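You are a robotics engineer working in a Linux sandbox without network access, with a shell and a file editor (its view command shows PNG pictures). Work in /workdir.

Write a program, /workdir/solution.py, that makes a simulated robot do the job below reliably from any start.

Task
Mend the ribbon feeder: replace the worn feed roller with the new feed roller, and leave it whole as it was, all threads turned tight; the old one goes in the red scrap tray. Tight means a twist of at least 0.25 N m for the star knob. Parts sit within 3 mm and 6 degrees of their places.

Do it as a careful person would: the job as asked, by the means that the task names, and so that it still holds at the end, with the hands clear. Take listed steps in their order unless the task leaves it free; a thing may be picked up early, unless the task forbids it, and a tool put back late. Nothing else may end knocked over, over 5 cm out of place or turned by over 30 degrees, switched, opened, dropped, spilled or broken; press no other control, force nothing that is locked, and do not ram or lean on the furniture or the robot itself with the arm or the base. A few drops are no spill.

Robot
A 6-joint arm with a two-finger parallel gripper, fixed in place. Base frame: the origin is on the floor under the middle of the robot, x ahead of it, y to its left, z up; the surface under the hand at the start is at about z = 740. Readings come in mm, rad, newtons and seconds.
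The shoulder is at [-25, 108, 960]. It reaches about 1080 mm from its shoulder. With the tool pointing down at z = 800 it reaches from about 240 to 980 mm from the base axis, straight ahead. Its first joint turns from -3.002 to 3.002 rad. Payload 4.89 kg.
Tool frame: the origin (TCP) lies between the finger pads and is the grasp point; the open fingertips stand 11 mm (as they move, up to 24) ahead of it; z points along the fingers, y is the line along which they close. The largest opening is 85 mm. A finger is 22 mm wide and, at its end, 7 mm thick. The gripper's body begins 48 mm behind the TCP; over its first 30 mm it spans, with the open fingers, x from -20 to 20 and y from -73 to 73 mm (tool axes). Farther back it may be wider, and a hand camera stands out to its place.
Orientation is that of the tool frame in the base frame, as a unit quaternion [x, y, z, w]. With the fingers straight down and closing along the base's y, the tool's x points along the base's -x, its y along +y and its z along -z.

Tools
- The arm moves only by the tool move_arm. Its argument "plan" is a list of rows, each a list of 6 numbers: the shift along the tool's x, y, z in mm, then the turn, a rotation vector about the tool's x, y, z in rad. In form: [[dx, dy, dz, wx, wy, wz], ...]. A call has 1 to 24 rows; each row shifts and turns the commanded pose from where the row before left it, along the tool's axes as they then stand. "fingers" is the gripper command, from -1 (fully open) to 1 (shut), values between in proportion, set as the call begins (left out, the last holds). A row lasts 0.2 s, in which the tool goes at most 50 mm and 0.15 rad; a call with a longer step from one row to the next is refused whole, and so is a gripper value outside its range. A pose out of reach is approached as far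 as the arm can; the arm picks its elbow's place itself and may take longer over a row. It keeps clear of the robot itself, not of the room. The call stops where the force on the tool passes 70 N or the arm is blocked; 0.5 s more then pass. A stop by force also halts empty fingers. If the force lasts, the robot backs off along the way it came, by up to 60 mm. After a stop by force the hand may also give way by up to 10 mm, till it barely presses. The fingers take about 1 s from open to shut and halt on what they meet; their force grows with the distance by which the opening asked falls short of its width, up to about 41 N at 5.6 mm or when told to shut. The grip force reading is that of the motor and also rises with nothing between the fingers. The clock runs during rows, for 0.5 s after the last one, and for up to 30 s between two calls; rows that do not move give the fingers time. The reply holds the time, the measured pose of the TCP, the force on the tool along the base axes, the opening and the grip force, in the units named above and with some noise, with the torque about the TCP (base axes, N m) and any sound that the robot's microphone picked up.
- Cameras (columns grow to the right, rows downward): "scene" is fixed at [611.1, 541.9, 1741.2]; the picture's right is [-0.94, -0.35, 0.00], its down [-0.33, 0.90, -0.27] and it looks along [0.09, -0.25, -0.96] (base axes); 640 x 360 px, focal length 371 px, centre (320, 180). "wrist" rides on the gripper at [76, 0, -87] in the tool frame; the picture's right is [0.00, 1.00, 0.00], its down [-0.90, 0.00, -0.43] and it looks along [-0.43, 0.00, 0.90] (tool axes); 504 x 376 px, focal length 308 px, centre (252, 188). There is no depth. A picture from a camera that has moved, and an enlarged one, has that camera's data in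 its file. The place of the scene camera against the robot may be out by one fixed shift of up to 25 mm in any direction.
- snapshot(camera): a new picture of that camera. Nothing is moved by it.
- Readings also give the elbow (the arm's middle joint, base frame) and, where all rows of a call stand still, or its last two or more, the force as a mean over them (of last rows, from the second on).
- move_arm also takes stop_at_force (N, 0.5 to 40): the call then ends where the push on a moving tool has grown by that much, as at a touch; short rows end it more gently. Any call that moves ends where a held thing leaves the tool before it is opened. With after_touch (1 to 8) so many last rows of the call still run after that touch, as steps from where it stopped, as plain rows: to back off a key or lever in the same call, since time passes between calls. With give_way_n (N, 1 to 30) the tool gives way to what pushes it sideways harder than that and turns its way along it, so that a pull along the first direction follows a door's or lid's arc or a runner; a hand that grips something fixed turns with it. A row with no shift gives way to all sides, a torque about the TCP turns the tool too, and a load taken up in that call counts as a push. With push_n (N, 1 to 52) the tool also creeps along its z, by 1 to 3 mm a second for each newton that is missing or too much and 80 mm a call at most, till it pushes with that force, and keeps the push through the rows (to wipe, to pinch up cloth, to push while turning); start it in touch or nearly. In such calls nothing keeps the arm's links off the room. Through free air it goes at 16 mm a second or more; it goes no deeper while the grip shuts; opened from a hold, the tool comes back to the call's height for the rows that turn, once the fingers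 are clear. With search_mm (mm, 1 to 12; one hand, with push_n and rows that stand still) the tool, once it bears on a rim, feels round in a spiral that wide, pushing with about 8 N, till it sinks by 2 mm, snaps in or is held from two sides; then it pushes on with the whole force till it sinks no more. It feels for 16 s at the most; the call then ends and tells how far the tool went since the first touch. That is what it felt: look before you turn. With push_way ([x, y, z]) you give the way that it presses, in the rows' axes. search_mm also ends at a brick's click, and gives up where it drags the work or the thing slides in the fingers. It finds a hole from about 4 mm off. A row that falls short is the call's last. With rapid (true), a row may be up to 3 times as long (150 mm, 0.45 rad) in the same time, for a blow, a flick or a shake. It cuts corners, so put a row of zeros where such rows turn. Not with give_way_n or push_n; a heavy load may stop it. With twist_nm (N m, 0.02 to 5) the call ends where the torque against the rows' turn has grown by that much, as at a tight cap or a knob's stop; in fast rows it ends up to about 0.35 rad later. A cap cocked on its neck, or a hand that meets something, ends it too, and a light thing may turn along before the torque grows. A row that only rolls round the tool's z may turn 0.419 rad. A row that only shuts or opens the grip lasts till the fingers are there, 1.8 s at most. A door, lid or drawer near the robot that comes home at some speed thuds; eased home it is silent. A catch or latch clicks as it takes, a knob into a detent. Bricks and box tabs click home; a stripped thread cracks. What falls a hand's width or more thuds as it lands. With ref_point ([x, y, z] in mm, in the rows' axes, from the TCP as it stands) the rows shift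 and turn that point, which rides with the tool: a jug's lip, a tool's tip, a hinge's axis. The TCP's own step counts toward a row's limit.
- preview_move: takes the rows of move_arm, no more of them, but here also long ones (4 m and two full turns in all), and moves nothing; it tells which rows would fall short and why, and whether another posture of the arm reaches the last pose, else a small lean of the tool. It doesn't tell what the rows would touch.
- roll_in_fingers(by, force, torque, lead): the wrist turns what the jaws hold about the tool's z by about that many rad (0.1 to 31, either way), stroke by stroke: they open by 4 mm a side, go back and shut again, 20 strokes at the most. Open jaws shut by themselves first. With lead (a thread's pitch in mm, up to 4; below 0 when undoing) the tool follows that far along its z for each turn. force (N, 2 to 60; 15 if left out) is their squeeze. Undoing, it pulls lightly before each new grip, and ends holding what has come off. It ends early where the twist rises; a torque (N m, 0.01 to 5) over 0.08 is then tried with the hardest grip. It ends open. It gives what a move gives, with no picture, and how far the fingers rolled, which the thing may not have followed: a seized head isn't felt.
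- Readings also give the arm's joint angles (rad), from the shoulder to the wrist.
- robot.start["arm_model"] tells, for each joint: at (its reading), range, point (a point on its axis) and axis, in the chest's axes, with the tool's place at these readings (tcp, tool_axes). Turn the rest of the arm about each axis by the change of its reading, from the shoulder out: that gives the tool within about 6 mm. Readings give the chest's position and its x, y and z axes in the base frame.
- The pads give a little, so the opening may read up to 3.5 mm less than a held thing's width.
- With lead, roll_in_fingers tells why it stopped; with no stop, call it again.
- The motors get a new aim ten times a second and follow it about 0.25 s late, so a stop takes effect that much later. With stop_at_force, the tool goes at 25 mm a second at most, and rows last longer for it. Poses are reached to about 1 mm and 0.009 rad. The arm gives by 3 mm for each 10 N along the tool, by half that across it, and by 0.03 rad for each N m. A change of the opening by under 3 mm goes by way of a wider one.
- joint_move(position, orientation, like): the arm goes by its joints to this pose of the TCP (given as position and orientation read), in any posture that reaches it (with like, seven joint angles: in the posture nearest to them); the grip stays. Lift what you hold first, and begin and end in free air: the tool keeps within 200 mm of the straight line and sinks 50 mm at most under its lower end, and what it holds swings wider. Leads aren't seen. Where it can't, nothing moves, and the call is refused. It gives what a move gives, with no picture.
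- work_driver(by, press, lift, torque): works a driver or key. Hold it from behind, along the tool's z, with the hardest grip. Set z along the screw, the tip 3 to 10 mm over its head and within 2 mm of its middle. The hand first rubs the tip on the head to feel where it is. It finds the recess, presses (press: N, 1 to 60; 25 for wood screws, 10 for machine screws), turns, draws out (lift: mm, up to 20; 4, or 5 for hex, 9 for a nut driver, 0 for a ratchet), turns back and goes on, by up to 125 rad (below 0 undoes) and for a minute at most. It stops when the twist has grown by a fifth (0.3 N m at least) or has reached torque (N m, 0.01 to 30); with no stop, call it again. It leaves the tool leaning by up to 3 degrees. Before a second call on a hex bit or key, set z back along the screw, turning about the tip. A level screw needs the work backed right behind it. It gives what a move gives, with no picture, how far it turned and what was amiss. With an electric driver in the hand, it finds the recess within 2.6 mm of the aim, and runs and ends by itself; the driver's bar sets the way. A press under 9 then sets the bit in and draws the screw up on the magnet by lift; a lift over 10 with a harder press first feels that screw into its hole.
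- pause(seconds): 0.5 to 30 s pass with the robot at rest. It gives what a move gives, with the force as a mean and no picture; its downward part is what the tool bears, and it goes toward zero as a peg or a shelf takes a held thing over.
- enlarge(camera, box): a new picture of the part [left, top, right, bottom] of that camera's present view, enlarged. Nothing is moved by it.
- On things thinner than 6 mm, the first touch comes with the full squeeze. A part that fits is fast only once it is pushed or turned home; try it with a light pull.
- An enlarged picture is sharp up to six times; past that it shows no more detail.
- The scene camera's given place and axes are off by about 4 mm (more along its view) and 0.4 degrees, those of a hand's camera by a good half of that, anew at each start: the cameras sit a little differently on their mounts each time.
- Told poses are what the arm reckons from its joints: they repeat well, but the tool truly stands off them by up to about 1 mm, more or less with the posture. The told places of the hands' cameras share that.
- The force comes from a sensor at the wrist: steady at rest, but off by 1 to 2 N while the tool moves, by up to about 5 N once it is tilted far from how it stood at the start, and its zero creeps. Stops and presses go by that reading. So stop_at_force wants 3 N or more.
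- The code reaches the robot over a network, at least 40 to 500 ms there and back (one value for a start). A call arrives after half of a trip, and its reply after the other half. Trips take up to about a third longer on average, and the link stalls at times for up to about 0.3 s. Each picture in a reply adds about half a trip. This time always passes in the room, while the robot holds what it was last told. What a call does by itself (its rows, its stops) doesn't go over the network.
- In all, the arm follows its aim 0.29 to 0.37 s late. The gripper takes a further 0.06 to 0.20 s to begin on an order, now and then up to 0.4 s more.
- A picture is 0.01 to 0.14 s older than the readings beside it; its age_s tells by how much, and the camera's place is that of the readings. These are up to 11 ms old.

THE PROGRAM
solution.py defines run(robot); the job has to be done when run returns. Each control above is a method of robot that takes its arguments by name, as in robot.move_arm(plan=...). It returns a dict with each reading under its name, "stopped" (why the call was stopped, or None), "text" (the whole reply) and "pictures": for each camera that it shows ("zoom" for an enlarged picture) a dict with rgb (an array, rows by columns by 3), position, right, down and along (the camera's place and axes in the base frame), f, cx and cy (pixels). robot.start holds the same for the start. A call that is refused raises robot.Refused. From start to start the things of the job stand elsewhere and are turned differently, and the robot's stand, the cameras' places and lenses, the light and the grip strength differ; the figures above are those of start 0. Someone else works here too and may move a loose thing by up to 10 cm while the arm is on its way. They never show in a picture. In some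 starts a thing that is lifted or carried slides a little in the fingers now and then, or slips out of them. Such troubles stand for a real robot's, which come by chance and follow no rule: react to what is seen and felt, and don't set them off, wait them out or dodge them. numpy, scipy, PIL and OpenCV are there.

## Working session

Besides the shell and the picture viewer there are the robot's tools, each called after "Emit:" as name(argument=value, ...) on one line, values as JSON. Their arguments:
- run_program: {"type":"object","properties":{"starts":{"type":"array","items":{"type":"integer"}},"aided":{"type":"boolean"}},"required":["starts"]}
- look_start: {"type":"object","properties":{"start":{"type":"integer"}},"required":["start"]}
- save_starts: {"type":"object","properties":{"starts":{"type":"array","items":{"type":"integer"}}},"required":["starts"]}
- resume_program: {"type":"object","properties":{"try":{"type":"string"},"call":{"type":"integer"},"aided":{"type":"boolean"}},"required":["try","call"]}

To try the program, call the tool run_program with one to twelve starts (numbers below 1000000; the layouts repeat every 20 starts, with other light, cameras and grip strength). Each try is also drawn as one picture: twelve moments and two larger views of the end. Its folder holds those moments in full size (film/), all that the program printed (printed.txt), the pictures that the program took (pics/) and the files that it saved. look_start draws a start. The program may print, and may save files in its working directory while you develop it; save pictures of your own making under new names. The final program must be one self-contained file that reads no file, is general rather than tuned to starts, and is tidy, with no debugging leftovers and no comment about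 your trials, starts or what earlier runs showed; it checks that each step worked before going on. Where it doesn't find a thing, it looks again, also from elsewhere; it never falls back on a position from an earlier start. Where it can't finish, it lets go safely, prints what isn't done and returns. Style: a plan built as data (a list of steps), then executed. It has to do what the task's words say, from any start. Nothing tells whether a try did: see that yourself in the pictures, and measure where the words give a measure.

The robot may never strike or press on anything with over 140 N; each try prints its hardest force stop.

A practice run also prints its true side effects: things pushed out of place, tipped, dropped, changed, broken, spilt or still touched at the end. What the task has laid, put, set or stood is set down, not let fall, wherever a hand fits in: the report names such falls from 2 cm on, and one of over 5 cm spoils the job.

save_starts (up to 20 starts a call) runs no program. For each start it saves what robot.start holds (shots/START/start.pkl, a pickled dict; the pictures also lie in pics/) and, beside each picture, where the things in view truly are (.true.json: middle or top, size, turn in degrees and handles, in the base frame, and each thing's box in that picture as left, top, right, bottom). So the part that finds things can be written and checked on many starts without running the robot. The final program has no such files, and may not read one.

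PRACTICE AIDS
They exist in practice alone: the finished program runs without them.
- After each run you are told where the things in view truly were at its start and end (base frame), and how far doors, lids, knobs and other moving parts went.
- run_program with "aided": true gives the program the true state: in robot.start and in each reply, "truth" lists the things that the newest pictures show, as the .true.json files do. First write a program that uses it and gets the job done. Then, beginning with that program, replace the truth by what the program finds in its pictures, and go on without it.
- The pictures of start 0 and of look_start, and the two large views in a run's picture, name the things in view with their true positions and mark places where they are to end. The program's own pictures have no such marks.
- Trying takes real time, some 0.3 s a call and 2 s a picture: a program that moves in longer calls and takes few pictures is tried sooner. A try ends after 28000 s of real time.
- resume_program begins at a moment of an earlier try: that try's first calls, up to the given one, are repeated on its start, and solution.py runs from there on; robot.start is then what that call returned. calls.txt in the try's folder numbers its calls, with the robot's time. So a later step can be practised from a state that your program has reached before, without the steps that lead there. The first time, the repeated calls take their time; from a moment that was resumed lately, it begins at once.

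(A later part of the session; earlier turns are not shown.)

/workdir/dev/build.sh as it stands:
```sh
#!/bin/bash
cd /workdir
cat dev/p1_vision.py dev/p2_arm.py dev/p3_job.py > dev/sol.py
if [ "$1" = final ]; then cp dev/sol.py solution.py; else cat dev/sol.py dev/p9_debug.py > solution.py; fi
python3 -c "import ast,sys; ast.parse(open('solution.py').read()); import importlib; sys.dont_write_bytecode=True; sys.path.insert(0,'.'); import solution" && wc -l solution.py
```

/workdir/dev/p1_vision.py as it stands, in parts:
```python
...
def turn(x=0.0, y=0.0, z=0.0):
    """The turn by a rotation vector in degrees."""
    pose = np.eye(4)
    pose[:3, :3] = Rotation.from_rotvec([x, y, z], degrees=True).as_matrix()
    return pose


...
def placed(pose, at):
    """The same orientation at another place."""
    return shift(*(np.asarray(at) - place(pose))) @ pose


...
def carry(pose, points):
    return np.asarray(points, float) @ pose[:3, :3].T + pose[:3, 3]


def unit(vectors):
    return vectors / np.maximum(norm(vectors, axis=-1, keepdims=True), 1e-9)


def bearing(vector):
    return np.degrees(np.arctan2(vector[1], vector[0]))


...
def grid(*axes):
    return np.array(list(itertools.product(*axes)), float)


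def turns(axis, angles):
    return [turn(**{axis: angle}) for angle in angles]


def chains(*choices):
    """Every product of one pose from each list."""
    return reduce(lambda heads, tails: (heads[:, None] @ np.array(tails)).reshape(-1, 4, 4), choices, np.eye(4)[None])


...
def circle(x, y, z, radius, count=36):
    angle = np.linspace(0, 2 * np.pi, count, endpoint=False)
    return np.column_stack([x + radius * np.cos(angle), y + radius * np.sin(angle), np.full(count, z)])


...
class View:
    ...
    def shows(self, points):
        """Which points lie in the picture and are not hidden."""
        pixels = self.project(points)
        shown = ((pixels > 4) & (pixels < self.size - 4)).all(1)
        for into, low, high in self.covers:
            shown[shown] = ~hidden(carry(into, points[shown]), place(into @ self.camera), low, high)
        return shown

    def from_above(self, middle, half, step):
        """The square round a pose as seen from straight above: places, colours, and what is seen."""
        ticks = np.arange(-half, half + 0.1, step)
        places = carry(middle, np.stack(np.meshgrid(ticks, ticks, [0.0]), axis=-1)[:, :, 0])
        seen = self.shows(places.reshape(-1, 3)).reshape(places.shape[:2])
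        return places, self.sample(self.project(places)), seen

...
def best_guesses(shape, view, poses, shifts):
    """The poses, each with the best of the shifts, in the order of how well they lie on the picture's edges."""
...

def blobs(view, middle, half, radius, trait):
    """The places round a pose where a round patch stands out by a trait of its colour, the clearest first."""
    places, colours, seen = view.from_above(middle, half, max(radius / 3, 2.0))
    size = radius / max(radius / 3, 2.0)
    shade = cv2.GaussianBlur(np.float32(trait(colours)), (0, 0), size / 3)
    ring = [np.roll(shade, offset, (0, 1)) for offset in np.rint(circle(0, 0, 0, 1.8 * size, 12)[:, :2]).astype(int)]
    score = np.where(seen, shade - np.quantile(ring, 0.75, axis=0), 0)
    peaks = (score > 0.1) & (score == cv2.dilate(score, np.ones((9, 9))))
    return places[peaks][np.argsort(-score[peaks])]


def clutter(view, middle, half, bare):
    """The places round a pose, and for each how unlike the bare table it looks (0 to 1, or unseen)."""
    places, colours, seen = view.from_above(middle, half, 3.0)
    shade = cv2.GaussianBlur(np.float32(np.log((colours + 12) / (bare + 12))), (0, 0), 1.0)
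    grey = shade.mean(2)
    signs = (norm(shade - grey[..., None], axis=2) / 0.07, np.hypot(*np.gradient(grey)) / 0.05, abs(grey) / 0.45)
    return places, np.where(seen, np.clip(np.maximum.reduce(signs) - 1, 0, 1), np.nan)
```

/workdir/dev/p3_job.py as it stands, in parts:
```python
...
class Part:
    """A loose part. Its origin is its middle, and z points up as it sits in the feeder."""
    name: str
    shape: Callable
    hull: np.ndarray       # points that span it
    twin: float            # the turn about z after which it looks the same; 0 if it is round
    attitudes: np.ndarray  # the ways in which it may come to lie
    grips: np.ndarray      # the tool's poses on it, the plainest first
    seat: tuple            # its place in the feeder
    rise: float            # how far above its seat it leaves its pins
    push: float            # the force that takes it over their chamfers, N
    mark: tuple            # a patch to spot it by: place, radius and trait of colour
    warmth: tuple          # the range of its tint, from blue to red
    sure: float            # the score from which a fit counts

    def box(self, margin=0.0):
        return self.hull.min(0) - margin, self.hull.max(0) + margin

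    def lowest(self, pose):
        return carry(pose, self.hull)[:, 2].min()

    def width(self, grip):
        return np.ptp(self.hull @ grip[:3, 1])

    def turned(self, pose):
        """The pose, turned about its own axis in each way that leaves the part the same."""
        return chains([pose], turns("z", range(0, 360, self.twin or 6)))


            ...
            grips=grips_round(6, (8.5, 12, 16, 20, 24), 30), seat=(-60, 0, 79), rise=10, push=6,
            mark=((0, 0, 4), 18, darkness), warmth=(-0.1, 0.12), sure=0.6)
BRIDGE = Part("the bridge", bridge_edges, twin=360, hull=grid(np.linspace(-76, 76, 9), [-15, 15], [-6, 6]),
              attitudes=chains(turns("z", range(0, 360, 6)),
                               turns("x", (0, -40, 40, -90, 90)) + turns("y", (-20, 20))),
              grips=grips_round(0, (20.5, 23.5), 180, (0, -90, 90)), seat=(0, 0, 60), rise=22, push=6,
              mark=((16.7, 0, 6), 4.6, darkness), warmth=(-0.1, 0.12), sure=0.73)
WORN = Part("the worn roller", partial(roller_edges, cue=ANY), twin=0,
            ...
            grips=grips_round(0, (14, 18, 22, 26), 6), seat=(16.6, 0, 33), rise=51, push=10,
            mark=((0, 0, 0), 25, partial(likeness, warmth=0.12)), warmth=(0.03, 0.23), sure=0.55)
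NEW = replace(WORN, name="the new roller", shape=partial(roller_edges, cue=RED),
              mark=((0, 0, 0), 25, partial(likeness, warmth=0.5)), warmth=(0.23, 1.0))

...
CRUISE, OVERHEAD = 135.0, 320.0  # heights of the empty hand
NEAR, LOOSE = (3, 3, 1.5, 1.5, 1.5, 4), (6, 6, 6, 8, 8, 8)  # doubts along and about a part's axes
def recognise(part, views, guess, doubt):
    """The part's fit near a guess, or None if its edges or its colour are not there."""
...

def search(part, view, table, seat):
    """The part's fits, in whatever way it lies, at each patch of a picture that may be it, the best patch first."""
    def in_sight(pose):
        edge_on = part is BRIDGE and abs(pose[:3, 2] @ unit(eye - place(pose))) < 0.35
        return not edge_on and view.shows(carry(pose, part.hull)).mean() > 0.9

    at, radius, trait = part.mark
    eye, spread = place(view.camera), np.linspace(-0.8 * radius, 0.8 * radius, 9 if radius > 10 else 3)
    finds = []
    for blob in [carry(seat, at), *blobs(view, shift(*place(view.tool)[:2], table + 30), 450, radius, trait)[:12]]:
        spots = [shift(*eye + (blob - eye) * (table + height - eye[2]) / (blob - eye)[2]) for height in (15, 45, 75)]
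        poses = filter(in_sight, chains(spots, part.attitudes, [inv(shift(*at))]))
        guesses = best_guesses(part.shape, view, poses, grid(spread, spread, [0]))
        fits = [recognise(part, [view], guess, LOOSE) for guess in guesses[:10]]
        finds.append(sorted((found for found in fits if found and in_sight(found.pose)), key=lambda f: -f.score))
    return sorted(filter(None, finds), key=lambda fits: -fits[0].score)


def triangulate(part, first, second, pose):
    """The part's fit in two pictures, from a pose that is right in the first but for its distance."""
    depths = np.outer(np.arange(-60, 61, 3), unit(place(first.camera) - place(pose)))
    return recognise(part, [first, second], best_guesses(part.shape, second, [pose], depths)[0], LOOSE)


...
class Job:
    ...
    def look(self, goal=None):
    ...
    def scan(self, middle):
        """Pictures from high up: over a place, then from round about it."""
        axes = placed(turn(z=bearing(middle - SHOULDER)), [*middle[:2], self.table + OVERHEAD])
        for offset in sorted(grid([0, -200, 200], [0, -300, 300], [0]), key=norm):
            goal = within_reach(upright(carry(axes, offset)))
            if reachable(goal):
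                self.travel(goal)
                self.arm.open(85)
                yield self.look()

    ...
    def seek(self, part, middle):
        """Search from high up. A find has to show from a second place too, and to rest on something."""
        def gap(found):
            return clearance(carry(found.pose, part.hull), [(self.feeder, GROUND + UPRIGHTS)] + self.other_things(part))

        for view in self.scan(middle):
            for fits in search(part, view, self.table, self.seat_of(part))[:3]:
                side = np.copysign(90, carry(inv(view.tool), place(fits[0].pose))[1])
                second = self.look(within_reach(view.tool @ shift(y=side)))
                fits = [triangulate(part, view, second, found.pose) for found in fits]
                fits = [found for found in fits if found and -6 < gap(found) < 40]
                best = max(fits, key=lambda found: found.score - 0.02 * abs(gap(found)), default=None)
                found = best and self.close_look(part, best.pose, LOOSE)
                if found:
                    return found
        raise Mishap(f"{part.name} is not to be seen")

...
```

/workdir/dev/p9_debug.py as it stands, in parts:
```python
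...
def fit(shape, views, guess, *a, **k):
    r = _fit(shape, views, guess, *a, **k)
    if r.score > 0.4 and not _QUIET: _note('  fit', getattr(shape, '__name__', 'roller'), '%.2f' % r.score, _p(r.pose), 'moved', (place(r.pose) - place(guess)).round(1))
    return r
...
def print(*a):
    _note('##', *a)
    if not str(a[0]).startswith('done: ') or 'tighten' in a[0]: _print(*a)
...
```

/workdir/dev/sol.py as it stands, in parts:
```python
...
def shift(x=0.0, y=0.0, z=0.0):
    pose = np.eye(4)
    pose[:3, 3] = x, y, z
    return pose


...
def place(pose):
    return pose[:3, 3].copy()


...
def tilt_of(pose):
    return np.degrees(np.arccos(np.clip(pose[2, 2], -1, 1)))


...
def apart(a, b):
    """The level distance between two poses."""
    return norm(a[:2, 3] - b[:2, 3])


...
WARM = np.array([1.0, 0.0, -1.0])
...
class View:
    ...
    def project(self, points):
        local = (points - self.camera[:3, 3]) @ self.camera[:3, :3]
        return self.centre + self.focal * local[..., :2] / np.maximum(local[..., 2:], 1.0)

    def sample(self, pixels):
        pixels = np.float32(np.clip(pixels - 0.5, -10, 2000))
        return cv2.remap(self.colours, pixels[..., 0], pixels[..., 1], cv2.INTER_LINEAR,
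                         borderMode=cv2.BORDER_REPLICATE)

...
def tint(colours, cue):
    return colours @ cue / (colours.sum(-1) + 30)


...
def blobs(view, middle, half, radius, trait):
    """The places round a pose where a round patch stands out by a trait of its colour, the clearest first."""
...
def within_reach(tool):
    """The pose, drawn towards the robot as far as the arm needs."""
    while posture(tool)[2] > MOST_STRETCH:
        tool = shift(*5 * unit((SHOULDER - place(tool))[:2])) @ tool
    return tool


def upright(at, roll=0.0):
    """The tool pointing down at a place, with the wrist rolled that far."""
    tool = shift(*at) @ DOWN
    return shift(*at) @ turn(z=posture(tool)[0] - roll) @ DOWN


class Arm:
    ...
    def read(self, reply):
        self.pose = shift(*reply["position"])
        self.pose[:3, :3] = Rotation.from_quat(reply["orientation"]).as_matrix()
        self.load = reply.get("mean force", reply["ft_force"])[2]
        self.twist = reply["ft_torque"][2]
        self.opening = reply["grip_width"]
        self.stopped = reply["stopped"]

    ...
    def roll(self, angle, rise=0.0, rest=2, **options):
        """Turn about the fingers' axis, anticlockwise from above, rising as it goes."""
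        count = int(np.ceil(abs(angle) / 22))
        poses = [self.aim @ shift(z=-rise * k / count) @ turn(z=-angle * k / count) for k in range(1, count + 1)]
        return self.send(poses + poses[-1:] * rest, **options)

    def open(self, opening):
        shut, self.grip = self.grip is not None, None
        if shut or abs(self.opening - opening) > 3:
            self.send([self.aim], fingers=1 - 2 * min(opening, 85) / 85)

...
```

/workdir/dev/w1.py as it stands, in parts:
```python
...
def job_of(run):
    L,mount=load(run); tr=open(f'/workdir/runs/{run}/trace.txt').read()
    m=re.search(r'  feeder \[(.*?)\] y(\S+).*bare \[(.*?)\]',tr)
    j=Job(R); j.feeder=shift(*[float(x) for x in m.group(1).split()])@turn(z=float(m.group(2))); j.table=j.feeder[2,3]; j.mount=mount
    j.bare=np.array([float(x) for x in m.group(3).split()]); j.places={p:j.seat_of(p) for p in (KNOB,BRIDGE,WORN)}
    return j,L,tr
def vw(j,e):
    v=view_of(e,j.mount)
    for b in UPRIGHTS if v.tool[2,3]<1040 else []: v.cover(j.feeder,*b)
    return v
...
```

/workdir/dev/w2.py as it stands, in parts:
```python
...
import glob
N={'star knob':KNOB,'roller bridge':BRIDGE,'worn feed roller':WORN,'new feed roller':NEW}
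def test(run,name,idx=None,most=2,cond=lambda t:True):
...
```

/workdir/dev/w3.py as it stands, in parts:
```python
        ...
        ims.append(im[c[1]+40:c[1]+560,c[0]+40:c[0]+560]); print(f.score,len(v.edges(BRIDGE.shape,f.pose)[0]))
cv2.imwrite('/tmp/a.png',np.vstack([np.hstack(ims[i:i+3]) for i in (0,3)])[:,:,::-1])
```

View /workdir/runs/018_start21/film.png

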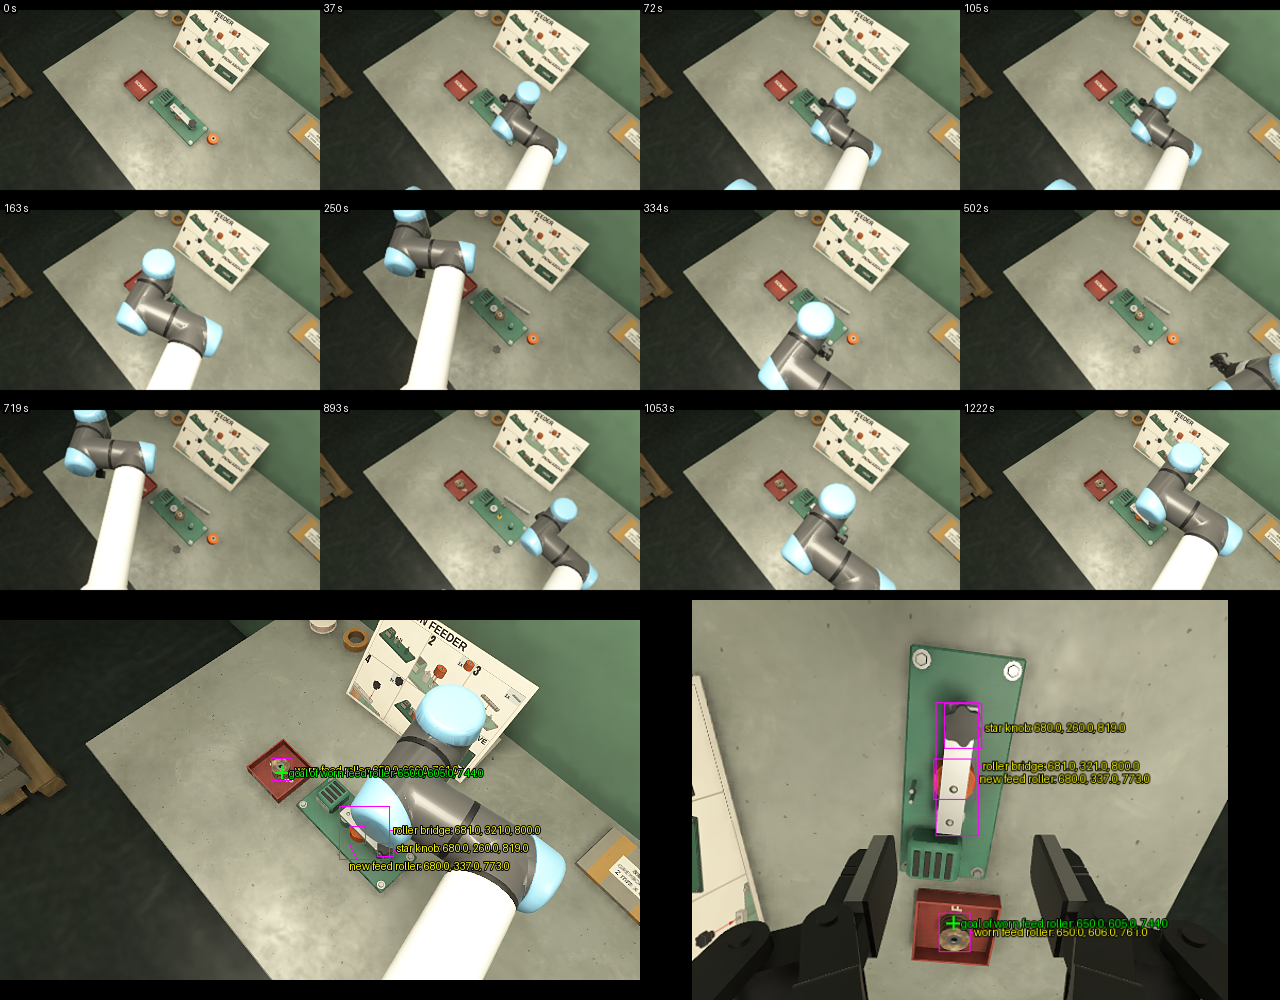

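```bash
cd /workdir && cat > dev/w4.py <<'EOF'
from w2 import *
j,L,tr=job_of('018_start21'); ims=[]
for i in (17,18,19,20,21,22):
    e=L[i]; v=vw(j,e); t=[t for t in e['truth'] if t['name']=='roller bridge']
    print(i,t and {k:t[0][k] for k in t[0] if k in('centre','yaw','tilt','size')})
    if not t: ims.append(np.zeros((520,520,3),np.uint8)); continue
    bl=blobs(v, shift(*place(v.tool)[:2], j.table + 30), 450, 4.6, darkness)
    im=cv2.resize(e['pic']['rgb'],None,fx=3,fy=3,interpolation=cv2.INTER_CUBIC)
    for k,b in enumerate(bl[:60]):
        p=(v.project(b)*3).astype(int); cv2.putText(im,str(k),(int(p[0])+6,int(p[1])),0,.5,(255,0,255),1)
    c=(v.project(np.array(t[0]['centre']))*3).astype(int); im=np.pad(im,((300,300),(300,300),(0,0)))
    ims.append(im[c[1]+40:c[1]+560,c[0]+40:c[0]+560])
cv2.imwrite('/tmp/a.png',np.vstack([np.hstack(ims[i:i+3]) for i in (0,3)])[:,:,::-1])
EOF
python3 dev/w4.py; grep -n "search.*|" runs/018_start21/trace.txt | cut -c1-200 | head; awk '/> screw_on|askew/{f=1} 1' runs/018_start21/trace.txt | grep -n -B32 -A48 "askew" | cut -c1-190
```

```text
17 {'centre': [788.0, 321.0, 755.0], 'size': [152.0, 30.0, 12.0], 'yaw': -80.0, 'tilt': 90}
18 {'centre': [788.0, 321.0, 755.0], 'size': [152.0, 30.0, 12.0], 'yaw': -80.0, 'tilt': 90}
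19 {'centre': [788.0, 321.0, 755.0], 'size': [152.0, 30.0, 12.0], 'yaw': -80.0, 'tilt': 90}
20 {'centre': [788.0, 321.0, 755.0], 'size': [152.0, 30.0, 12.0], 'yaw': -80.0, 'tilt': 90}
21 {'centre': [788.0, 321.0, 755.0], 'size': [152.0, 30.0, 12.0], 'yaw': -80.0, 'tilt': 90}
22 {'centre': [788.0, 321.0, 755.0], 'size': [152.0, 30.0, 12.0], 'yaw': -80.0, 'tilt': 90}
212:  search 12.8s | 0.96 [789.3 322.1 756.7] y100.9 t90.6
285:  search 12.9s | 0.98 [789.2 321.9 757.1] y100.7 t90.7
325:  search 12.6s | 0.99 [789.5 322.  757.4] y101.4 t91.4
400:  search 5.2s | 0.97 [719.8 148.9 756.6] y96.0 t0.2 | 0.62 [606.6 528.  814.1] y-89.6 t89.9 | 0.56 [681.4 527.1 816.1] y89.8 t87.3
517:  search 15.5s | 1.00 [542.1 356.8 747.1] y-89.3 t5.9
455-253 t 923.9 6  [680.2, 337.3, 876.7] y72.4 t0.5 j-55 F [-0.69, -0.01, -0.36] T -0.02 w 67.5  
456-> let_go
457-> locate the new roller
458-254 t 925.1 2  [681.5, 337.6, 876.6] y72.5 t0.0 j-55 F [-0.6, 0.3, 0.0] T 0.01 w 67.5  
459-255 PIC 88 wrist
460-  fit roller 0.97 [681.3 337.2 775.4] y120.3 t0.2 moved [ 0.  -0.2 -0.1]
461-  located [681.3 337.2 775.4] y120.3 t0.0
462-## done: put the new roller on the shaft
463-> let_go
464-> locate the bridge
465-256 t 927.2 5  [788.6, 321.5, 877.3] y72.5 t0.0 j-58 F [0.16, 0.36, -0.21] T 0.0 w 67.5  
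466-257 PIC 89 wrist
467-  fit bridge_edges 0.94 [791.1 322.2 757.7] y100.8 t97.3 moved [2.4 0.8 0.2]
468-  located [791.1 322.2 759.8] y100.8 t97.3
469-> free_spots the bridge
470-258 t 931.5 16  [555.8, 350.4, 1061.7] y22.8 t0.3 j-0 F [-0.77, 0.14, -0.37] T 0.0 w 67.5  
471-259 t 932.9 1 {'fingers': -1.0} [555.7, 350.4, 1061.7] y22.8 t0.3 j-0 F [-0.25, -0.25, -0.37] T 0.0 w 85.1  
472-260 PIC 90 wrist
473-> best_grip the bridge
474-  grip spin -0 skew 90 d 20.5 w 12.0 strain 1.0 tooltilt 7
475-> straddle the bridge
476-261 t 935.0 1 {'fingers': np.float64(0.25)} [555.7, 350.4, 1061.7] y22.8 t0.3 j-0 F [-0.39, -0.23, -0.29] T 0.0 w 32.0  
477-262 t 939.9 20  [786.1, 319.4, 877.2] y100.6 t7.4 j-87 F [-0.05, 0.23, -0.51] T 0.01 w 32.0  
478-263 t 943.6 4 {'stop_at_force': 6} [785.7, 319.2, 804.3] y100.6 t7.4 j-87 F [-0.3, 0.0, -0.3] T 0.02 w 32.0  
479-264 PIC 91 wrist
480-  fit bridge_edges 0.97 [791. 323. 757.] y100.6 t98.6 moved [-0.1  0.8 -2.8]
481-265 t 945.1 2  [784.2, 321.1, 802.6] y100.6 t8.7 j-86 F [-0.5, 0.1, -0.3] T 0.0 w 32.0  
482-266 t 946.9 2 {'stop_at_force': 6} [787.8, 321.8, 778.7] y100.6 t8.7 j-86 F [-0.5, 0.1, -0.1] T 0.01 w 32.0  
483-267 PIC 92 wrist
484-  fit bridge_edges 0.83 [791.4 322.7 757.5] y100.8 t100.8 moved [ 0.4 -0.3 -0.6]
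485-  fit bridge_edges 0.86 [791.6 322.7 756.9] y100.7 t100.9 moved [ 0.1 -0.  -0.6]
486-268 t 948.8 1 {'fingers': 1.0} [787.7, 321.7, 778.9] y100.6 t8.6 j-86 F [-0.92, 0.22, 0.17] T -0.01 w 12.0  
487:## put the bridge back on its pins: the bridge sits askew in the fingers
488-> set_down
489-> easiest
490-  easiest [550.2 357.  759.5] y-89.9 t62.2 strain 1.3 tooltilt 30
491-> lift
492-269 t 953.2 5 {'stop_at_force': 12} [787.9, 322.2, 868.6] y100.6 t8.6 j-86 F [-0.3, 0.1, -1.9] T 0.0 w 12.0  
493-270 t 958.8 24  [583.6, 351.0, 869.2] y-56.7 t23.6 j77 F [-0.3, 0.6, -2.2] T -0.05 w 12.0  
494-271 t 961.4 9  [541.7, 356.8, 866.6] y-89.1 t30.0 j115 F [-0.8, 0.6, -1.9] T -0.03 w 12.0  
495-> check_grip
496-272 PIC 93 wrist
497-  fit bridge_edges 0.89 [552.  357.7 848.1] y-90.0 t62.6 moved [ 1.3  0.9 -1.1]
498-< check_grip True
499-  in_hand [ 0.7 -0.3 21.1] [92.6 -1.8  1.5] skew 92.6 at [552.  357.7 848.1] y-90.0 t62.6
500-> easiest
501-  easiest [550.2 357.  760.5] y-89.9 t62.6 strain 1.3 tooltilt 30
502-> lower
503-273 t 963.0 2  [539.9, 356.2, 867.0] y-89.1 t30.0 j115 F [-1.0, 0.4, -2.3] T -0.02 w 12.0  
504-274 t 968.8 13 {'stop_at_force': 4.5} [539.6, 355.9, 776.4] y-89.2 t30.2 j115 F [-1.2, 0.3, 0.0] T 0.06 w 12.0 stopped in row 13: the force on the tool changed by as much as was asked; t
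505-< lower -2.603136562417262
506-> let_go
507-275 t 970.2 1 {'fingers': 0.29} [539.6, 355.9, 776.3] y-89.2 t30.2 j115 F [-1.12, 0.16, -1.07] T 0.0 w 30.4  
508-276 t 972.2 6  [524.7, 355.4, 877.1] y-89.2 t29.9 j116 F [-0.98, 0.37, -0.95] T -0.02 w 30.4  
509-> let_go
510-> locate the bridge
511-277 t 974.4 7  [549.9, 356.5, 877.0] y-91.2 t0.1 j114 F [-0.8, -0.04, -0.28] T 0.0 w 30.4  
512-278 PIC 94 wrist
513-> seek the bridge
514-279 t 980.5 24  [549.5, 356.9, 1061.4] y23.4 t0.3 j-0 F [-0.35, -0.03, -0.22] T 0.01 w 30.4  
515-280 t 982.3 1 {'fingers': -1.0} [549.5, 356.9, 1061.4] y23.4 t0.3 j0 F [-0.33, -0.1, 0.04] T 0.02 w 85.1  
516-281 PIC 95 wrist
517-  search 15.5s | 1.00 [542.1 356.8 747.1] y-89.3 t5.9
518-282 t 1000.2 7  [513.6, 440.0, 1060.8] y23.4 t0.3 j8 F [-0.5, 0.0, 0.0] T 0.02 w 85.1  
519-283 PIC 96 wrist
520-  fit bridge_edges 1.00 [542.8 356.9 745.8] y-89.3 t11.8 moved [ 0.3 -0.2  1.7]
521-  fit bridge_edges 1.00 [542.7 356.9 745.9] y-89.3 t11.1 moved [ 0.6 -0.1  1.6]
522-  fit bridge_edges 0.92 [542.1 356.9 746.1] y-89.3 t5.3 moved [ 1.8  0.1 -3.7]
523-  fit bridge_edges 1.00 [542.8 356.9 745.7] y-89.3 t11.9 moved [-1.4 -0.4  2.2]
524-  fit bridge_edges 0.99 [542.9 356.9 745.3] y-89.4 t11.9 moved [-0.9  2.4  9.5]
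525-  fit bridge_edges 0.93 [542.1 356.9 745.9] y-89.4 t5.6 moved [ 1.4 -0.5 -0.3]
526-  fit bridge_edges 0.91 [542.  356.9 746.4] y-89.3 t5.2 moved [ 2.1 -1.  -9.7]
527-284 t 1003.8 12  [542.5, 356.5, 877.1] y23.4 t0.3 j0 F [-0.04, 0.12, -0.38] T 0.03 w 85.1  
528-285 PIC 97 wrist
529-  fit bridge_edges 1.00 [540.6 356.6 747.8] y-89.4 t0.4 moved [-2.1 -0.3  1.9]
530-  located [540.6 356.6 748. ] y-89.4 t0.0
531-> free_spots the bridge
532-286 t 1006.7 9  [555.9, 350.9, 1062.2] y22.5 t0.4 j0 F [-0.3, 0.4, 0.1] T 0.01 w 85.1  
533-287 PIC 98 wrist
534-> best_grip the bridge
535-  grip spin -0 skew 0 d 20.5 w 30.0 strain 1.3 tooltilt 0Traceback (most recent call last):
  File "/workdir/dev/w4.py", line 13, in <module>
    cv2.imwrite('/tmp/a.png',np.vstack([np.hstack(ims[i:i+3]) for i in (0,3)])[:,:,::-1])
                             ~~~~~~~~~^^^^^^^^^^^^^^^^^^^^^^^^^^^^^^^^^^^^^^^^
    return _nx.concatenate(arrs, 0, dtype=dtype, casting=casting)
           ~~~~~~~~~~~~~~~^^^^^^^^^^^^^^^^^^^^^^^^^^^^^^^^^^^^^^^
ValueError: all the input array dimensions except for the concatenation axis must match exactly, but along dimension 1, the array at index 0 has size 1560 and the array at index 1 has size 957
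```

View /tmp/a.png

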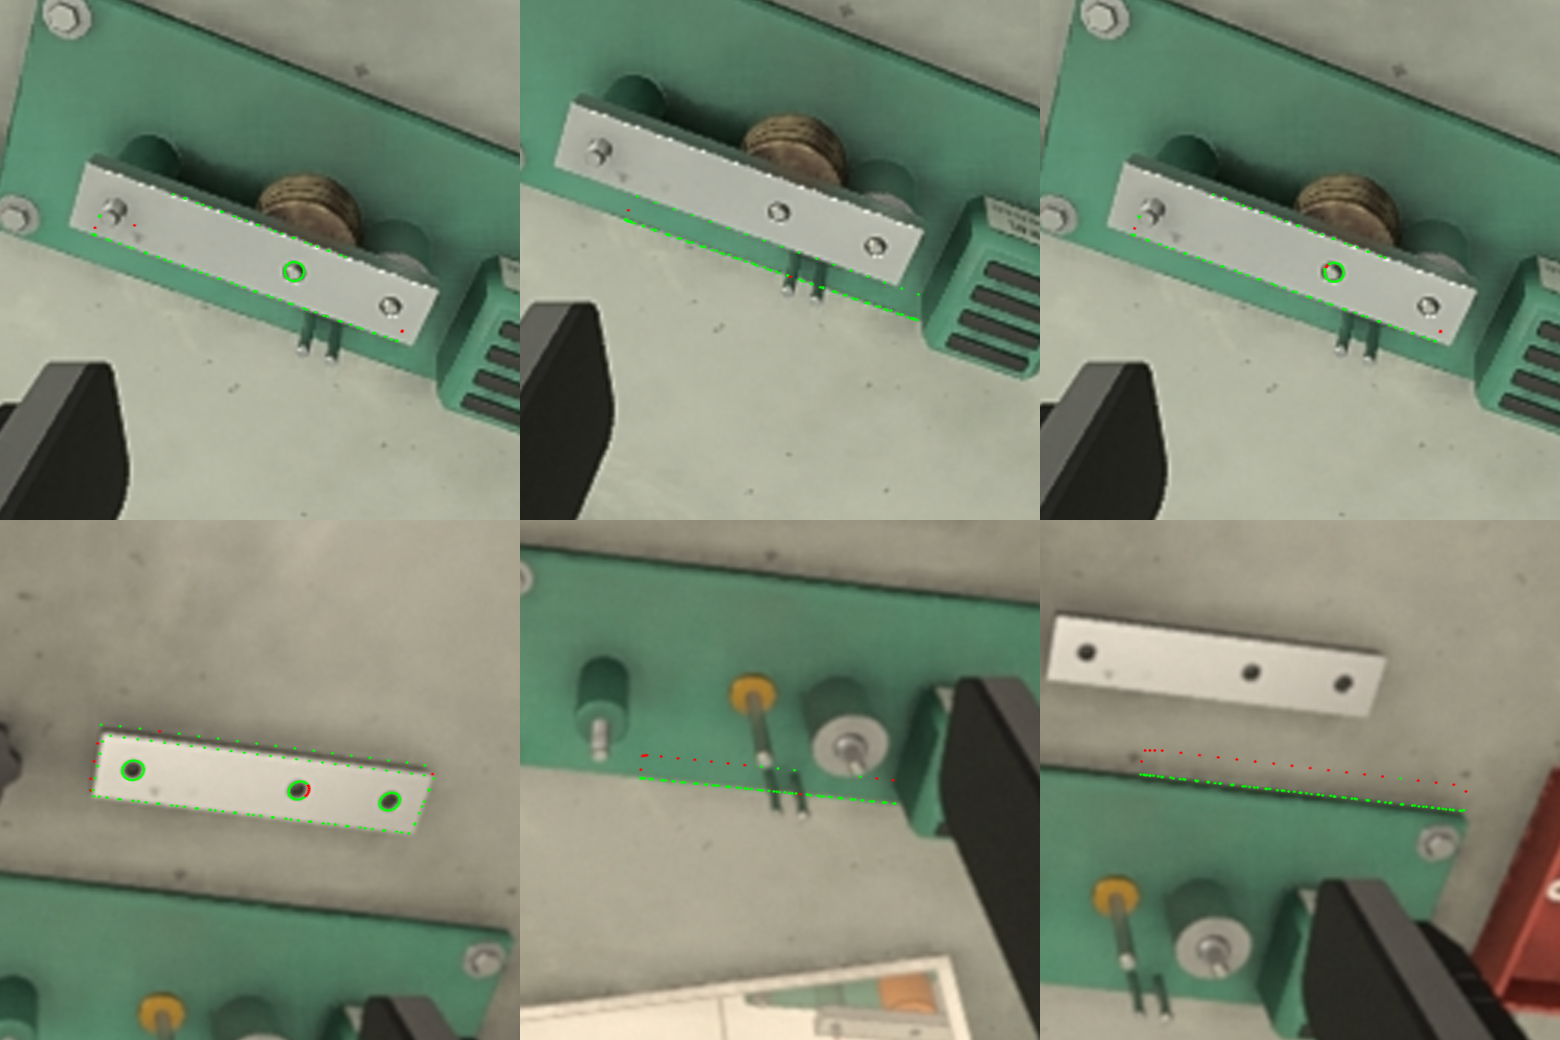

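```bash
cd /workdir && sed -i 's/c=(v.project(np.array(t\[0\]\[.centre.\]))\*3).astype(int);/c=np.clip((v.project(np.array(t[0]["centre"]))*3).astype(int),0,[1500,1120]);/' dev/w4.py && python3 dev/w4.py >/dev/null; sed -n 205,232p runs/018_start21/trace.txt | cut -c1-170
```

```text
> let_go
> locate the bridge
129 t 428.4 16  [671.4, 325.2, 914.4] y38.1 t0.1 j-21 F [0.05, 0.01, -0.6] T 0.02 w 85.1  
130 PIC 36 wrist
> seek the bridge
131 t 431.7 11  [670.7, 324.8, 1062.3] y16.9 t0.2 j0 F [-0.07, -0.15, -0.44] T 0.01 w 85.1  
132 PIC 37 wrist
  search 12.8s | 0.96 [789.3 322.1 756.7] y100.9 t90.6
133 t 447.0 7  [697.5, 238.6, 1062.3] y17.0 t0.3 j-8 F [-0.43, -0.35, -0.1] T 0.0 w 85.1  
134 PIC 38 wrist
  fit bridge_edges 0.86 [814.9 325.6 717.4] y101.4 t113.9 moved [4.8 1.3 3.9]
  fit bridge_edges 0.99 [798.4 325.  752. ] y105.0 t115.9 moved [4.6 2.8 3.6]
135 t 450.2 10  [495.0, 230.5, 1063.0] y12.4 t0.3 j-0 F [-0.2, -0.1, -0.3] T 0.01 w 85.1  
136 PIC 39 wrist
  search 10.2s
137 t 463.6 11  [798.9, 393.2, 1061.6] y19.3 t0.2 j-1 F [-0.2, 0.14, 0.46] T 0.02 w 85.1  
138 PIC 40 wrist
  search 7.2s
139 t 474.1 11  [812.2, 59.7, 1061.6] y-5.4 t0.2 j-0 F [-0.24, -0.26, -0.21] T 0.01 w 85.1  
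140 PIC 41 wrist
  search 6.7s
141 t 485.3 17  [530.8, 589.7, 1061.3] y40.9 t0.3 j0 F [-0.45, 0.74, 0.13] T 0.01 w 85.1  
142 PIC 42 wrist
  search 11.7s
143 t 501.7 18  [635.3, -33.8, 1062.3] y-16.8 t0.3 j0 F [-0.18, -0.6, -0.23] T 0.0 w 85.1  
144 PIC 43 wrist
  search 10.3s
145 t 516.6 17  [354.3, 497.0, 1062.5] y45.6 t0.3 j0 F [-0.54, 0.54, 0.14] T 0.01 w 85.1  
```

View /tmp/a.png

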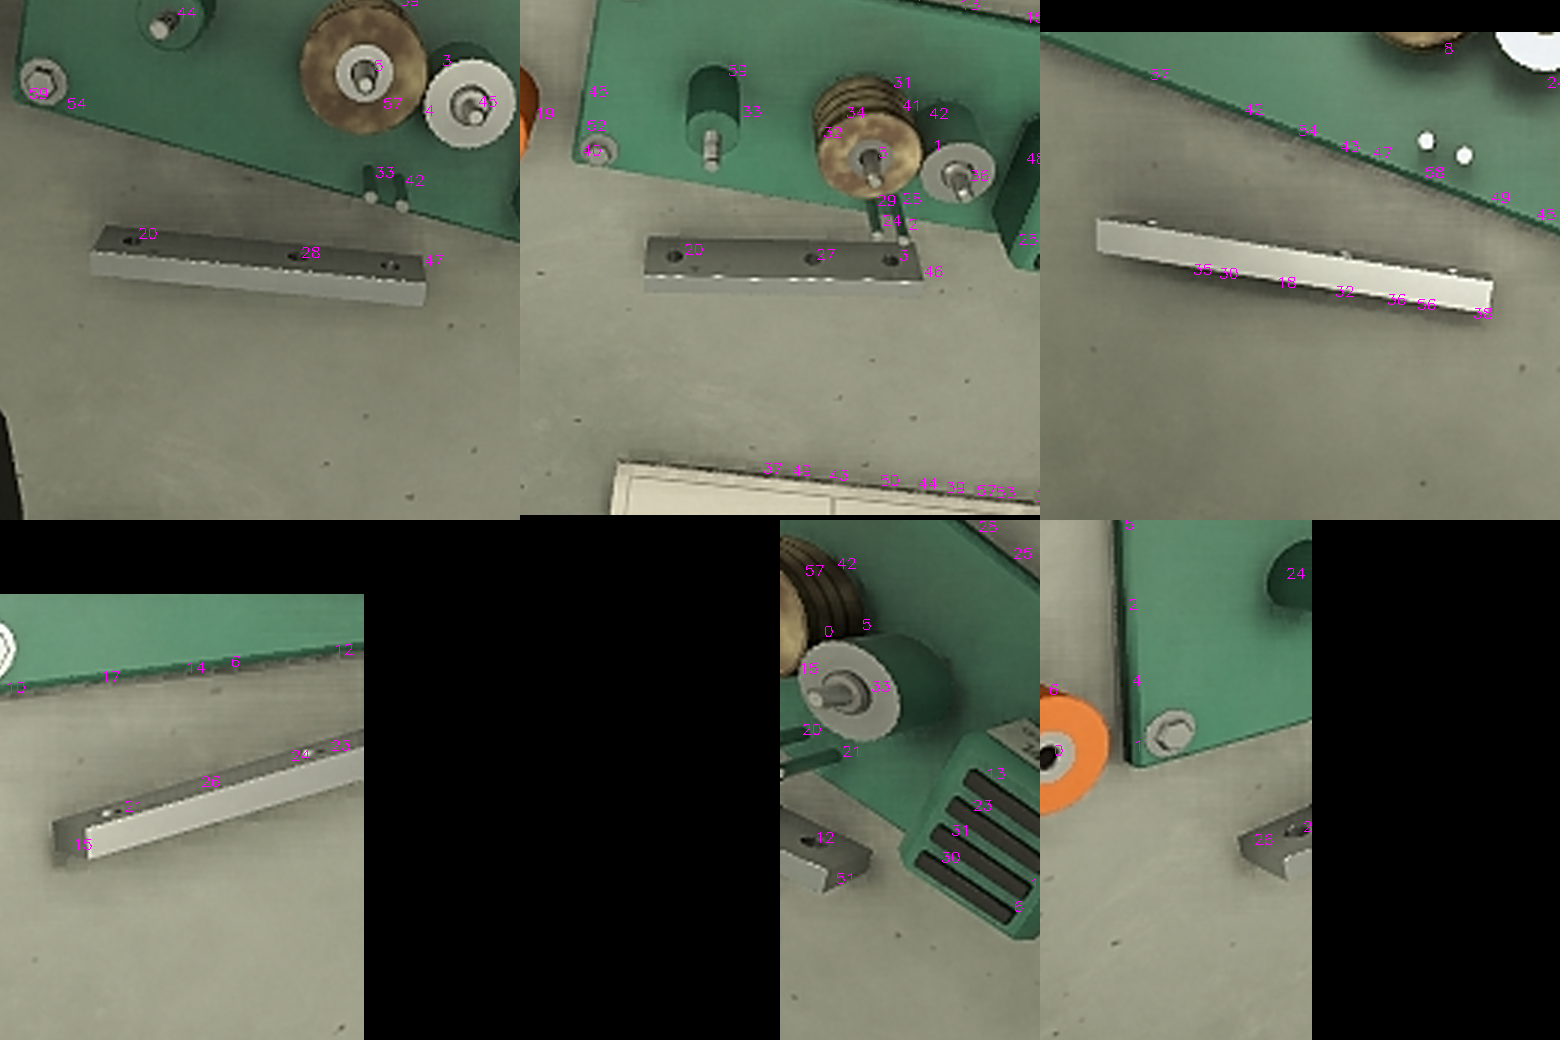

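```bash
cd /workdir && python3 - <<'EOF'
p='/workdir/dev/p1_vision.py'; s=open(p).read()
a=s.index("def blobs("); b=s.index("def clutter(")
s=s[:a]+'''def blobs(view, middle, half, radius, trait):
    """Poses round a pose where a round patch stands out by a trait of its colour, the clearest first."""
    places, colours, seen = view.from_above(middle, half, radius / 3)
    shade = cv2.GaussianBlur(np.float32(trait(colours)), (0, 0), 1.0)
    ring = [np.roll(shade, offset, (0, 1)) for offset in np.rint(circle(0, 0, 0, 5.4, 12)[:, :2]).astype(int)]
    score = np.where(seen, shade - np.quantile(ring, 0.75, axis=0), 0)
    peaks = (score > 0.1) & (score == cv2.dilate(score, np.ones((9, 9))))
    return [shift(*at) for at in places[peaks][np.argsort(-score[peaks])]]


def bars(view, middle, half, length):
    """Poses round a pose with x along a straight edge, those of about that length first."""
    step = 1.5
    _, colours, seen = view.from_above(middle, half, step)
    lines = cv2.createLineSegmentDetector().detect(np.uint8(colours.mean(2)))[0]
    found = []
    for start, end in [] if lines is None else lines.reshape(-1, 2, 2):
        column, row = (start + end) / 2
        if seen[int(row), int(column)] and 0.4 < step * norm(end - start) / length < 1.3:
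            pose = middle @ shift(column * step - half, row * step - half) @ turn(z=bearing(end - start))
            found.append((abs(step * norm(end - start) - length), pose))
    return [pose for _, pose in sorted(found, key=lambda item: item[0])]


'''+s[b:]
open(p,'w').write(s)

p='/workdir/dev/p3_job.py'; s=open(p).read()
s=s.replace("    mark: tuple            # a patch to spot it by: place, radius and trait of colour\n","    hints: Callable        # finds poses in a picture near which it may lie\n")
s=s.replace("# the ways in which it may come to lie","# the ways in which it may lie at a hint")
s=s.replace("mark=((0, 0, 4), 18, darkness)","hints=partial(blobs, radius=18, trait=darkness)")
s=s.replace("mark=((16.7, 0, 6), 4.6, darkness)","hints=partial(bars, length=152)")
s=s.replace("mark=((0, 0, 0), 25, partial(likeness, warmth=0.12)), warmth","hints=partial(blobs, radius=25, trait=partial(likeness, warmth=0.12)),\n            warmth")
s=s.replace("mark=((0, 0, 0), 25, partial(likeness, warmth=0.5)), warmth","hints=partial(blobs, radius=25, trait=partial(likeness, warmth=0.5)), warmth")
s=s.replace('''              attitudes=chains(turns("z", range(0, 360, 6)),
                               turns("x", (0, -40, 40, -90, 90)) + turns("y", (-20, 20))),''','''              attitudes=chains(turns("z", (0, 180)), turns("y", (0, -12, 12)), turns("x", range(-90, 90, 30))),''')
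a=s.index("def search(part"); b=s.index("def triangulate(")
s=s[:a]+'''def search(part, view, table, seat):
    """The part's fits, in whatever way it lies, at each hint of it in a picture, the best hint first."""
    def in_sight(pose):
        edge_on = part is BRIDGE and abs(pose[:3, 2] @ unit(eye - place(pose))) < 0.3
        return not edge_on and view.shows(carry(pose, part.hull)).mean() > 0.9

    eye, spread = place(view.camera), np.linspace(-20, 20, 11)
    finds = []
    for hint in [seat, *part.hints(view, shift(*place(view.tool)[:2], table + 30), 450)[:12]]:
        ray = place(hint) - eye
        spots = [placed(hint, eye + ray * (table + height - eye[2]) / ray[2]) for height in (15, 45, 75)]
        poses = filter(in_sight, chains(spots, part.attitudes))
        guesses = best_guesses(part.shape, view, poses, grid(spread, spread, [0]))
        fits = [recognise(part, [view], guess, LOOSE) for guess in guesses[:10]]
        finds.append(sorted((found for found in fits if found and in_sight(found.pose)), key=lambda f: -f.score))
    return sorted(filter(None, finds), key=lambda fits: -fits[0].score)


'''+s[b:]
s=s.replace('''                side = np.copysign(90, carry(inv(view.tool), place(fits[0].pose))[1])
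                second = self.look(within_reach(view.tool @ shift(y=side)))
''','''                above = upright([*place(fits[0].pose)[:2], self.table + OVERHEAD])
                goals = [within_reach(above @ shift(x, y)) for x, y in grid([0, 150], [-90, 90])]
                second = self.look(max(goals, key=lambda goal: abs(place(inv(view.tool) @ goal)[:2]).prod()))
''')
s=s.replace('''        for offset in sorted(grid([0, -200, 200], [0, -300, 300], [0]), key=norm):''','''        for offset in sorted([*grid([0, -200, 200], [0, -300, 300], [0]), *grid([-150], [-150, 150], [0])], key=norm):''')
open(p,'w').write(s)
EOF
dev/build.sh; cat > dev/w5.py <<'EOF'
from w2 import *
if sys.argv[1]=='a':
    test('018_start21','roller bridge',range(17,100),14)
    test('015_start16','star knob',range(13,22),4)
else:
  for d in sorted(glob.glob('runs/014_start*')):
    r=d.split('/')[-1]
    test(r,'roller bridge',range(8,60),1)
    test(r,'roller bridge',range(8,60),1,lambda t:t['centre'][2]<760)
    test(r,'new feed roller',range(15,60),1)
EOF
export OMP_NUM_THREADS=1; (python3 dev/w5.py a > /tmp/wa.txt 2>&1 & python3 dev/w5.py b > /tmp/wb.txt 2>&1; wait); cat /tmp/wa.txt /tmp/wb.txt | sort -t'|' -k2,2 -s | sed 's/  */ /g' | cut -c1-170
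```

```text
1309 solution.py
014_start1 | new feed roller | 27 | 5.7s | *0.99 [ 2. -2. -1.] t1/0 | 0.63 [-112. 376. 56.] t94/0 | 0.59 [-30. 394. 27.] t66/0
014_start10 | new feed roller | 27 | 7.3s | *0.95 [1. 0. 1.] t2/0 | 0.60 [-35. 376. 30.] t96/0 | 0.57 [ 40. 359. 59.] t88/0
014_start11 | new feed roller | 28 | 4.3s | *0.95 [ 2. -3. -4.] t0/0
014_start19 | new feed roller | 21 | 4.5s | *1.00 [ 1. -4. -3.] t1/0
014_start3 | new feed roller | 27 | 7.3s | *0.97 [ 0. -2. -2.] t0/0 | 0.68 [-92. 399. 55.] t91/0 | 0.63 [ -5. 430. 30.] t74/0
014_start4 | new feed roller | 27 | 6.9s | *0.94 [ 0. -1. -1.] t1/0 | 0.61 [-101. 423. 28.] t61/0
014_start8 | new feed roller | 28 | 3.5s | *1.00 [-1. -1. 2.] t2/0
014_start9 | new feed roller | 21 | 3.5s | *0.97 [ 2. -1. -2.] t0/0 | 0.62 [-213. 254. 30.] t69/0
018_start21 | roller bridge | 17 | 3.6s
018_start21 | roller bridge | 18 | 1.6s | *0.97 [2. 1. 3.] t92/90
018_start21 | roller bridge | 19 | 2.9s
018_start21 | roller bridge | 27 | 3.3s
018_start21 | roller bridge | 28 | 1.9s | *0.99 [2. 1. 2.] t91/90
018_start21 | roller bridge | 29 | 3.4s
018_start21 | roller bridge | 37 | 3.9s
018_start21 | roller bridge | 38 | 3.8s
018_start21 | roller bridge | 39 | 2.0s | *0.99 [2. 2. 2.] t91/90
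018_start21 | roller bridge | 40 | 3.9s
018_start21 | roller bridge | 48 | 3.9s
018_start21 | roller bridge | 49 | 2.4s | *0.98 [1. 1. 3.] t92/90
018_start21 | roller bridge | 50 | 3.3s
018_start21 | roller bridge | 58 | 4.1s | *0.83 [-9. -1. -0.] t41/90
014_start1 | roller bridge | 14 | 3.8s | *0.96 [ 2. -1. -1.] t3/0 | *0.96 [ 2. -1. -1.] t3/0 | *0.96 [ 2. -1. -1.] t3/0
014_start10 | roller bridge | 14 | 3.8s | *0.97 [ 2. 0. -0.] t3/0 | *0.97 [ 2. 0. -0.] t3/0
014_start11 | roller bridge | 14 | 3.9s | *0.97 [ 1. 0. -1.] t3/0 | *0.97 [ 1. 0. -1.] t3/0 | *0.97 [ 1. 0. -2.] t4/0
014_start11 | roller bridge | 28 | 3.9s | *0.93 [-2. -1. 7.] t2/0 | *0.92 [-3. -2. 9.] t6/0 | *0.91 [-4. -2. 10.] t6/0
014_start13 | roller bridge | 14 | 4.4s | *0.95 [ 2. -0. -2.] t2/0 | *0.94 [ 2. -0. -2.] t2/0 | *0.94 [ 1. -0. -2.] t2/0
014_start19 | roller bridge | 14 | 2.9s | *0.98 [ 2. -0. -4.] t3/0 | *0.98 [ 2. -0. -4.] t3/0 | *0.98 [ 2. -0. -3.] t3/0
014_start2 | roller bridge | 14 | 4.0s | *0.96 [-1. -1. 2.] t4/0 | *0.96 [ 1. -1. -2.] t3/0 | *0.96 [ 1. -1. -2.] t3/0
014_start3 | roller bridge | 14 | 3.6s | *0.98 [-2. -1. 1.] t2/0 | *0.98 [-2. -1. 1.] t2/0 | *0.98 [-1. -1. 1.] t3/0
014_start4 | roller bridge | 14 | 4.3s | *0.95 [ 0. -0. -1.] t4/0 | *0.95 [ 0. -0. -1.] t3/0 | *0.94 [ 1. -0. -2.] t4/0
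014_start6 | roller bridge | 14 | 4.6s | *0.93 [ 2. -0. -2.] t4/0 | *0.93 [ 1. -0. -2.] t4/0 | *0.92 [ 2. -0. -2.] t4/0
014_start7 | roller bridge | 14 | 3.9s | *0.98 [ 2. -2. -1.] t3/0 | *0.98 [ 2. -2. -1.] t3/0 | *0.98 [ 2. -2. -1.] t3/0
014_start8 | roller bridge | 14 | 4.6s | *0.97 [-3. -1. 4.] t4/0 | *0.97 [-3. -1. 4.] t4/0 | *0.97 [-3. -1. 4.] t4/0
014_start8 | roller bridge | 28 | 2.9s | *0.98 [-3. -4. 8.] t3/0 | *0.98 [-2. -4. 7.] t3/0
014_start9 | roller bridge | 14 | 4.8s | *0.96 [ 1. -0. -1.] t2/0 | *0.96 [ 0. -0. -1.] t2/0 | *0.96 [ 1. -0. -1.] t2/0 | *0.83 [ 2. -0. 8.] t59/0
015_start16 | star knob | 13 | 22.9s | *0.97 [ 2. -0. -5.] t65/64 | 0.79 [ 95. 166. -1.] t62/64 | 0.76 [411. 103. 1.] t40/64 | 0.66 [142. 150. 28.] t56/64
015_start16 | star knob | 14 | 12.3s | 0.68 [115. 41. -1.] t90/64 | *0.67 [-11. 1. -1.] t67/64
015_start16 | star knob | 15 | 15.6s | *0.87 [ 1. -0. -1.] t67/64 | 0.76 [ 83. 131. 31.] t42/64 | 0.69 [51. 40. 61.] t43/64 | 0.66 [ 8. 28. 1.] t43/64
015_start16 | star knob | 20 | 24.2s | 0.71 [135. 162. 0.] t91/64 | 0.67 [104. 225. 61.] t6/64 | 0.66 [218. 60. 61.] t40/64 | 0.65 [ 77. 157. 59.] t58/64
```

```bash
cd /workdir && cat > dev/w6.py <<'EOF'
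from w2 import *
j,L,tr=job_of('018_start21')
true=shift(789.4,322,757)@turn(z=100.8)@turn(x=90)
for i in (17,19,27,37,38,58):
    v=vw(j,L[i]); eye=place(v.camera)
    hs=BRIDGE.hints(v,shift(*place(v.tool)[:2],j.table+30),450)
    near_=[(k,carry(inv(true),place(h)).round(0),round(bearing(h[:3,0]))) for k,h in enumerate(hs) if apart(h,true)<70]
    f=max((fit(BRIDGE.shape,[v],true@turn(z=a),LOOSE,true) for a in (0,180)),key=lambda f:f.score)
    col=v.sample(v.project(carry(f.pose,.7*BRIDGE.hull))[None])
    print(i,len(hs),near_,'fit %.2f'%f.score,tilt_of(f.pose).round(),'obl %.2f'%abs(true[:3,2]@unit(eye-place(true))),np.median(tint(col,WARM)))
EOF
python3 dev/w6.py
```

```text
17 31 [(0, array([-34.,  15., -57.]), 90), (2, array([-0., 15.,  6.]), -80), (15, array([-14.,  15.,  -7.]), 101)] fit 0.99 89.0 obl 0.44 0.0375846039002579
19 24 [(0, array([ 1., 15.,  5.]), -79), (4, array([-0., 15., -7.]), 101), (6, array([ 7., 15., 12.]), 101)] fit 1.00 83.0 obl 0.13 0.027519724367626466
27 28 [(0, array([-37.,  15., -58.]), 90), (2, array([-1., 15., -7.]), 101), (5, array([-1., 15.,  5.]), -79)] fit 0.99 64.0 obl 0.43 0.02837141093040737
37 32 [(0, array([-35.,  15., -57.]), 90), (1, array([ 0., 15., -7.]), 101), (4, array([-0., 15.,  5.]), -79)] fit 0.95 89.0 obl 0.43 0.03727352238724288
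38 23 [(0, array([-1., 15., -7.]), 100), (3, array([-8., 15.,  5.]), -79)] fit 0.98 66.0 obl 0.41 0.0295786162358189
58 26 [(0, array([-36.,  15., -58.]), 90), (1, array([-1., 15., -7.]), 101), (5, array([-0., 15.,  5.]), -79)] fit 1.00 64.0 obl 0.43 0.0279753297212674
```

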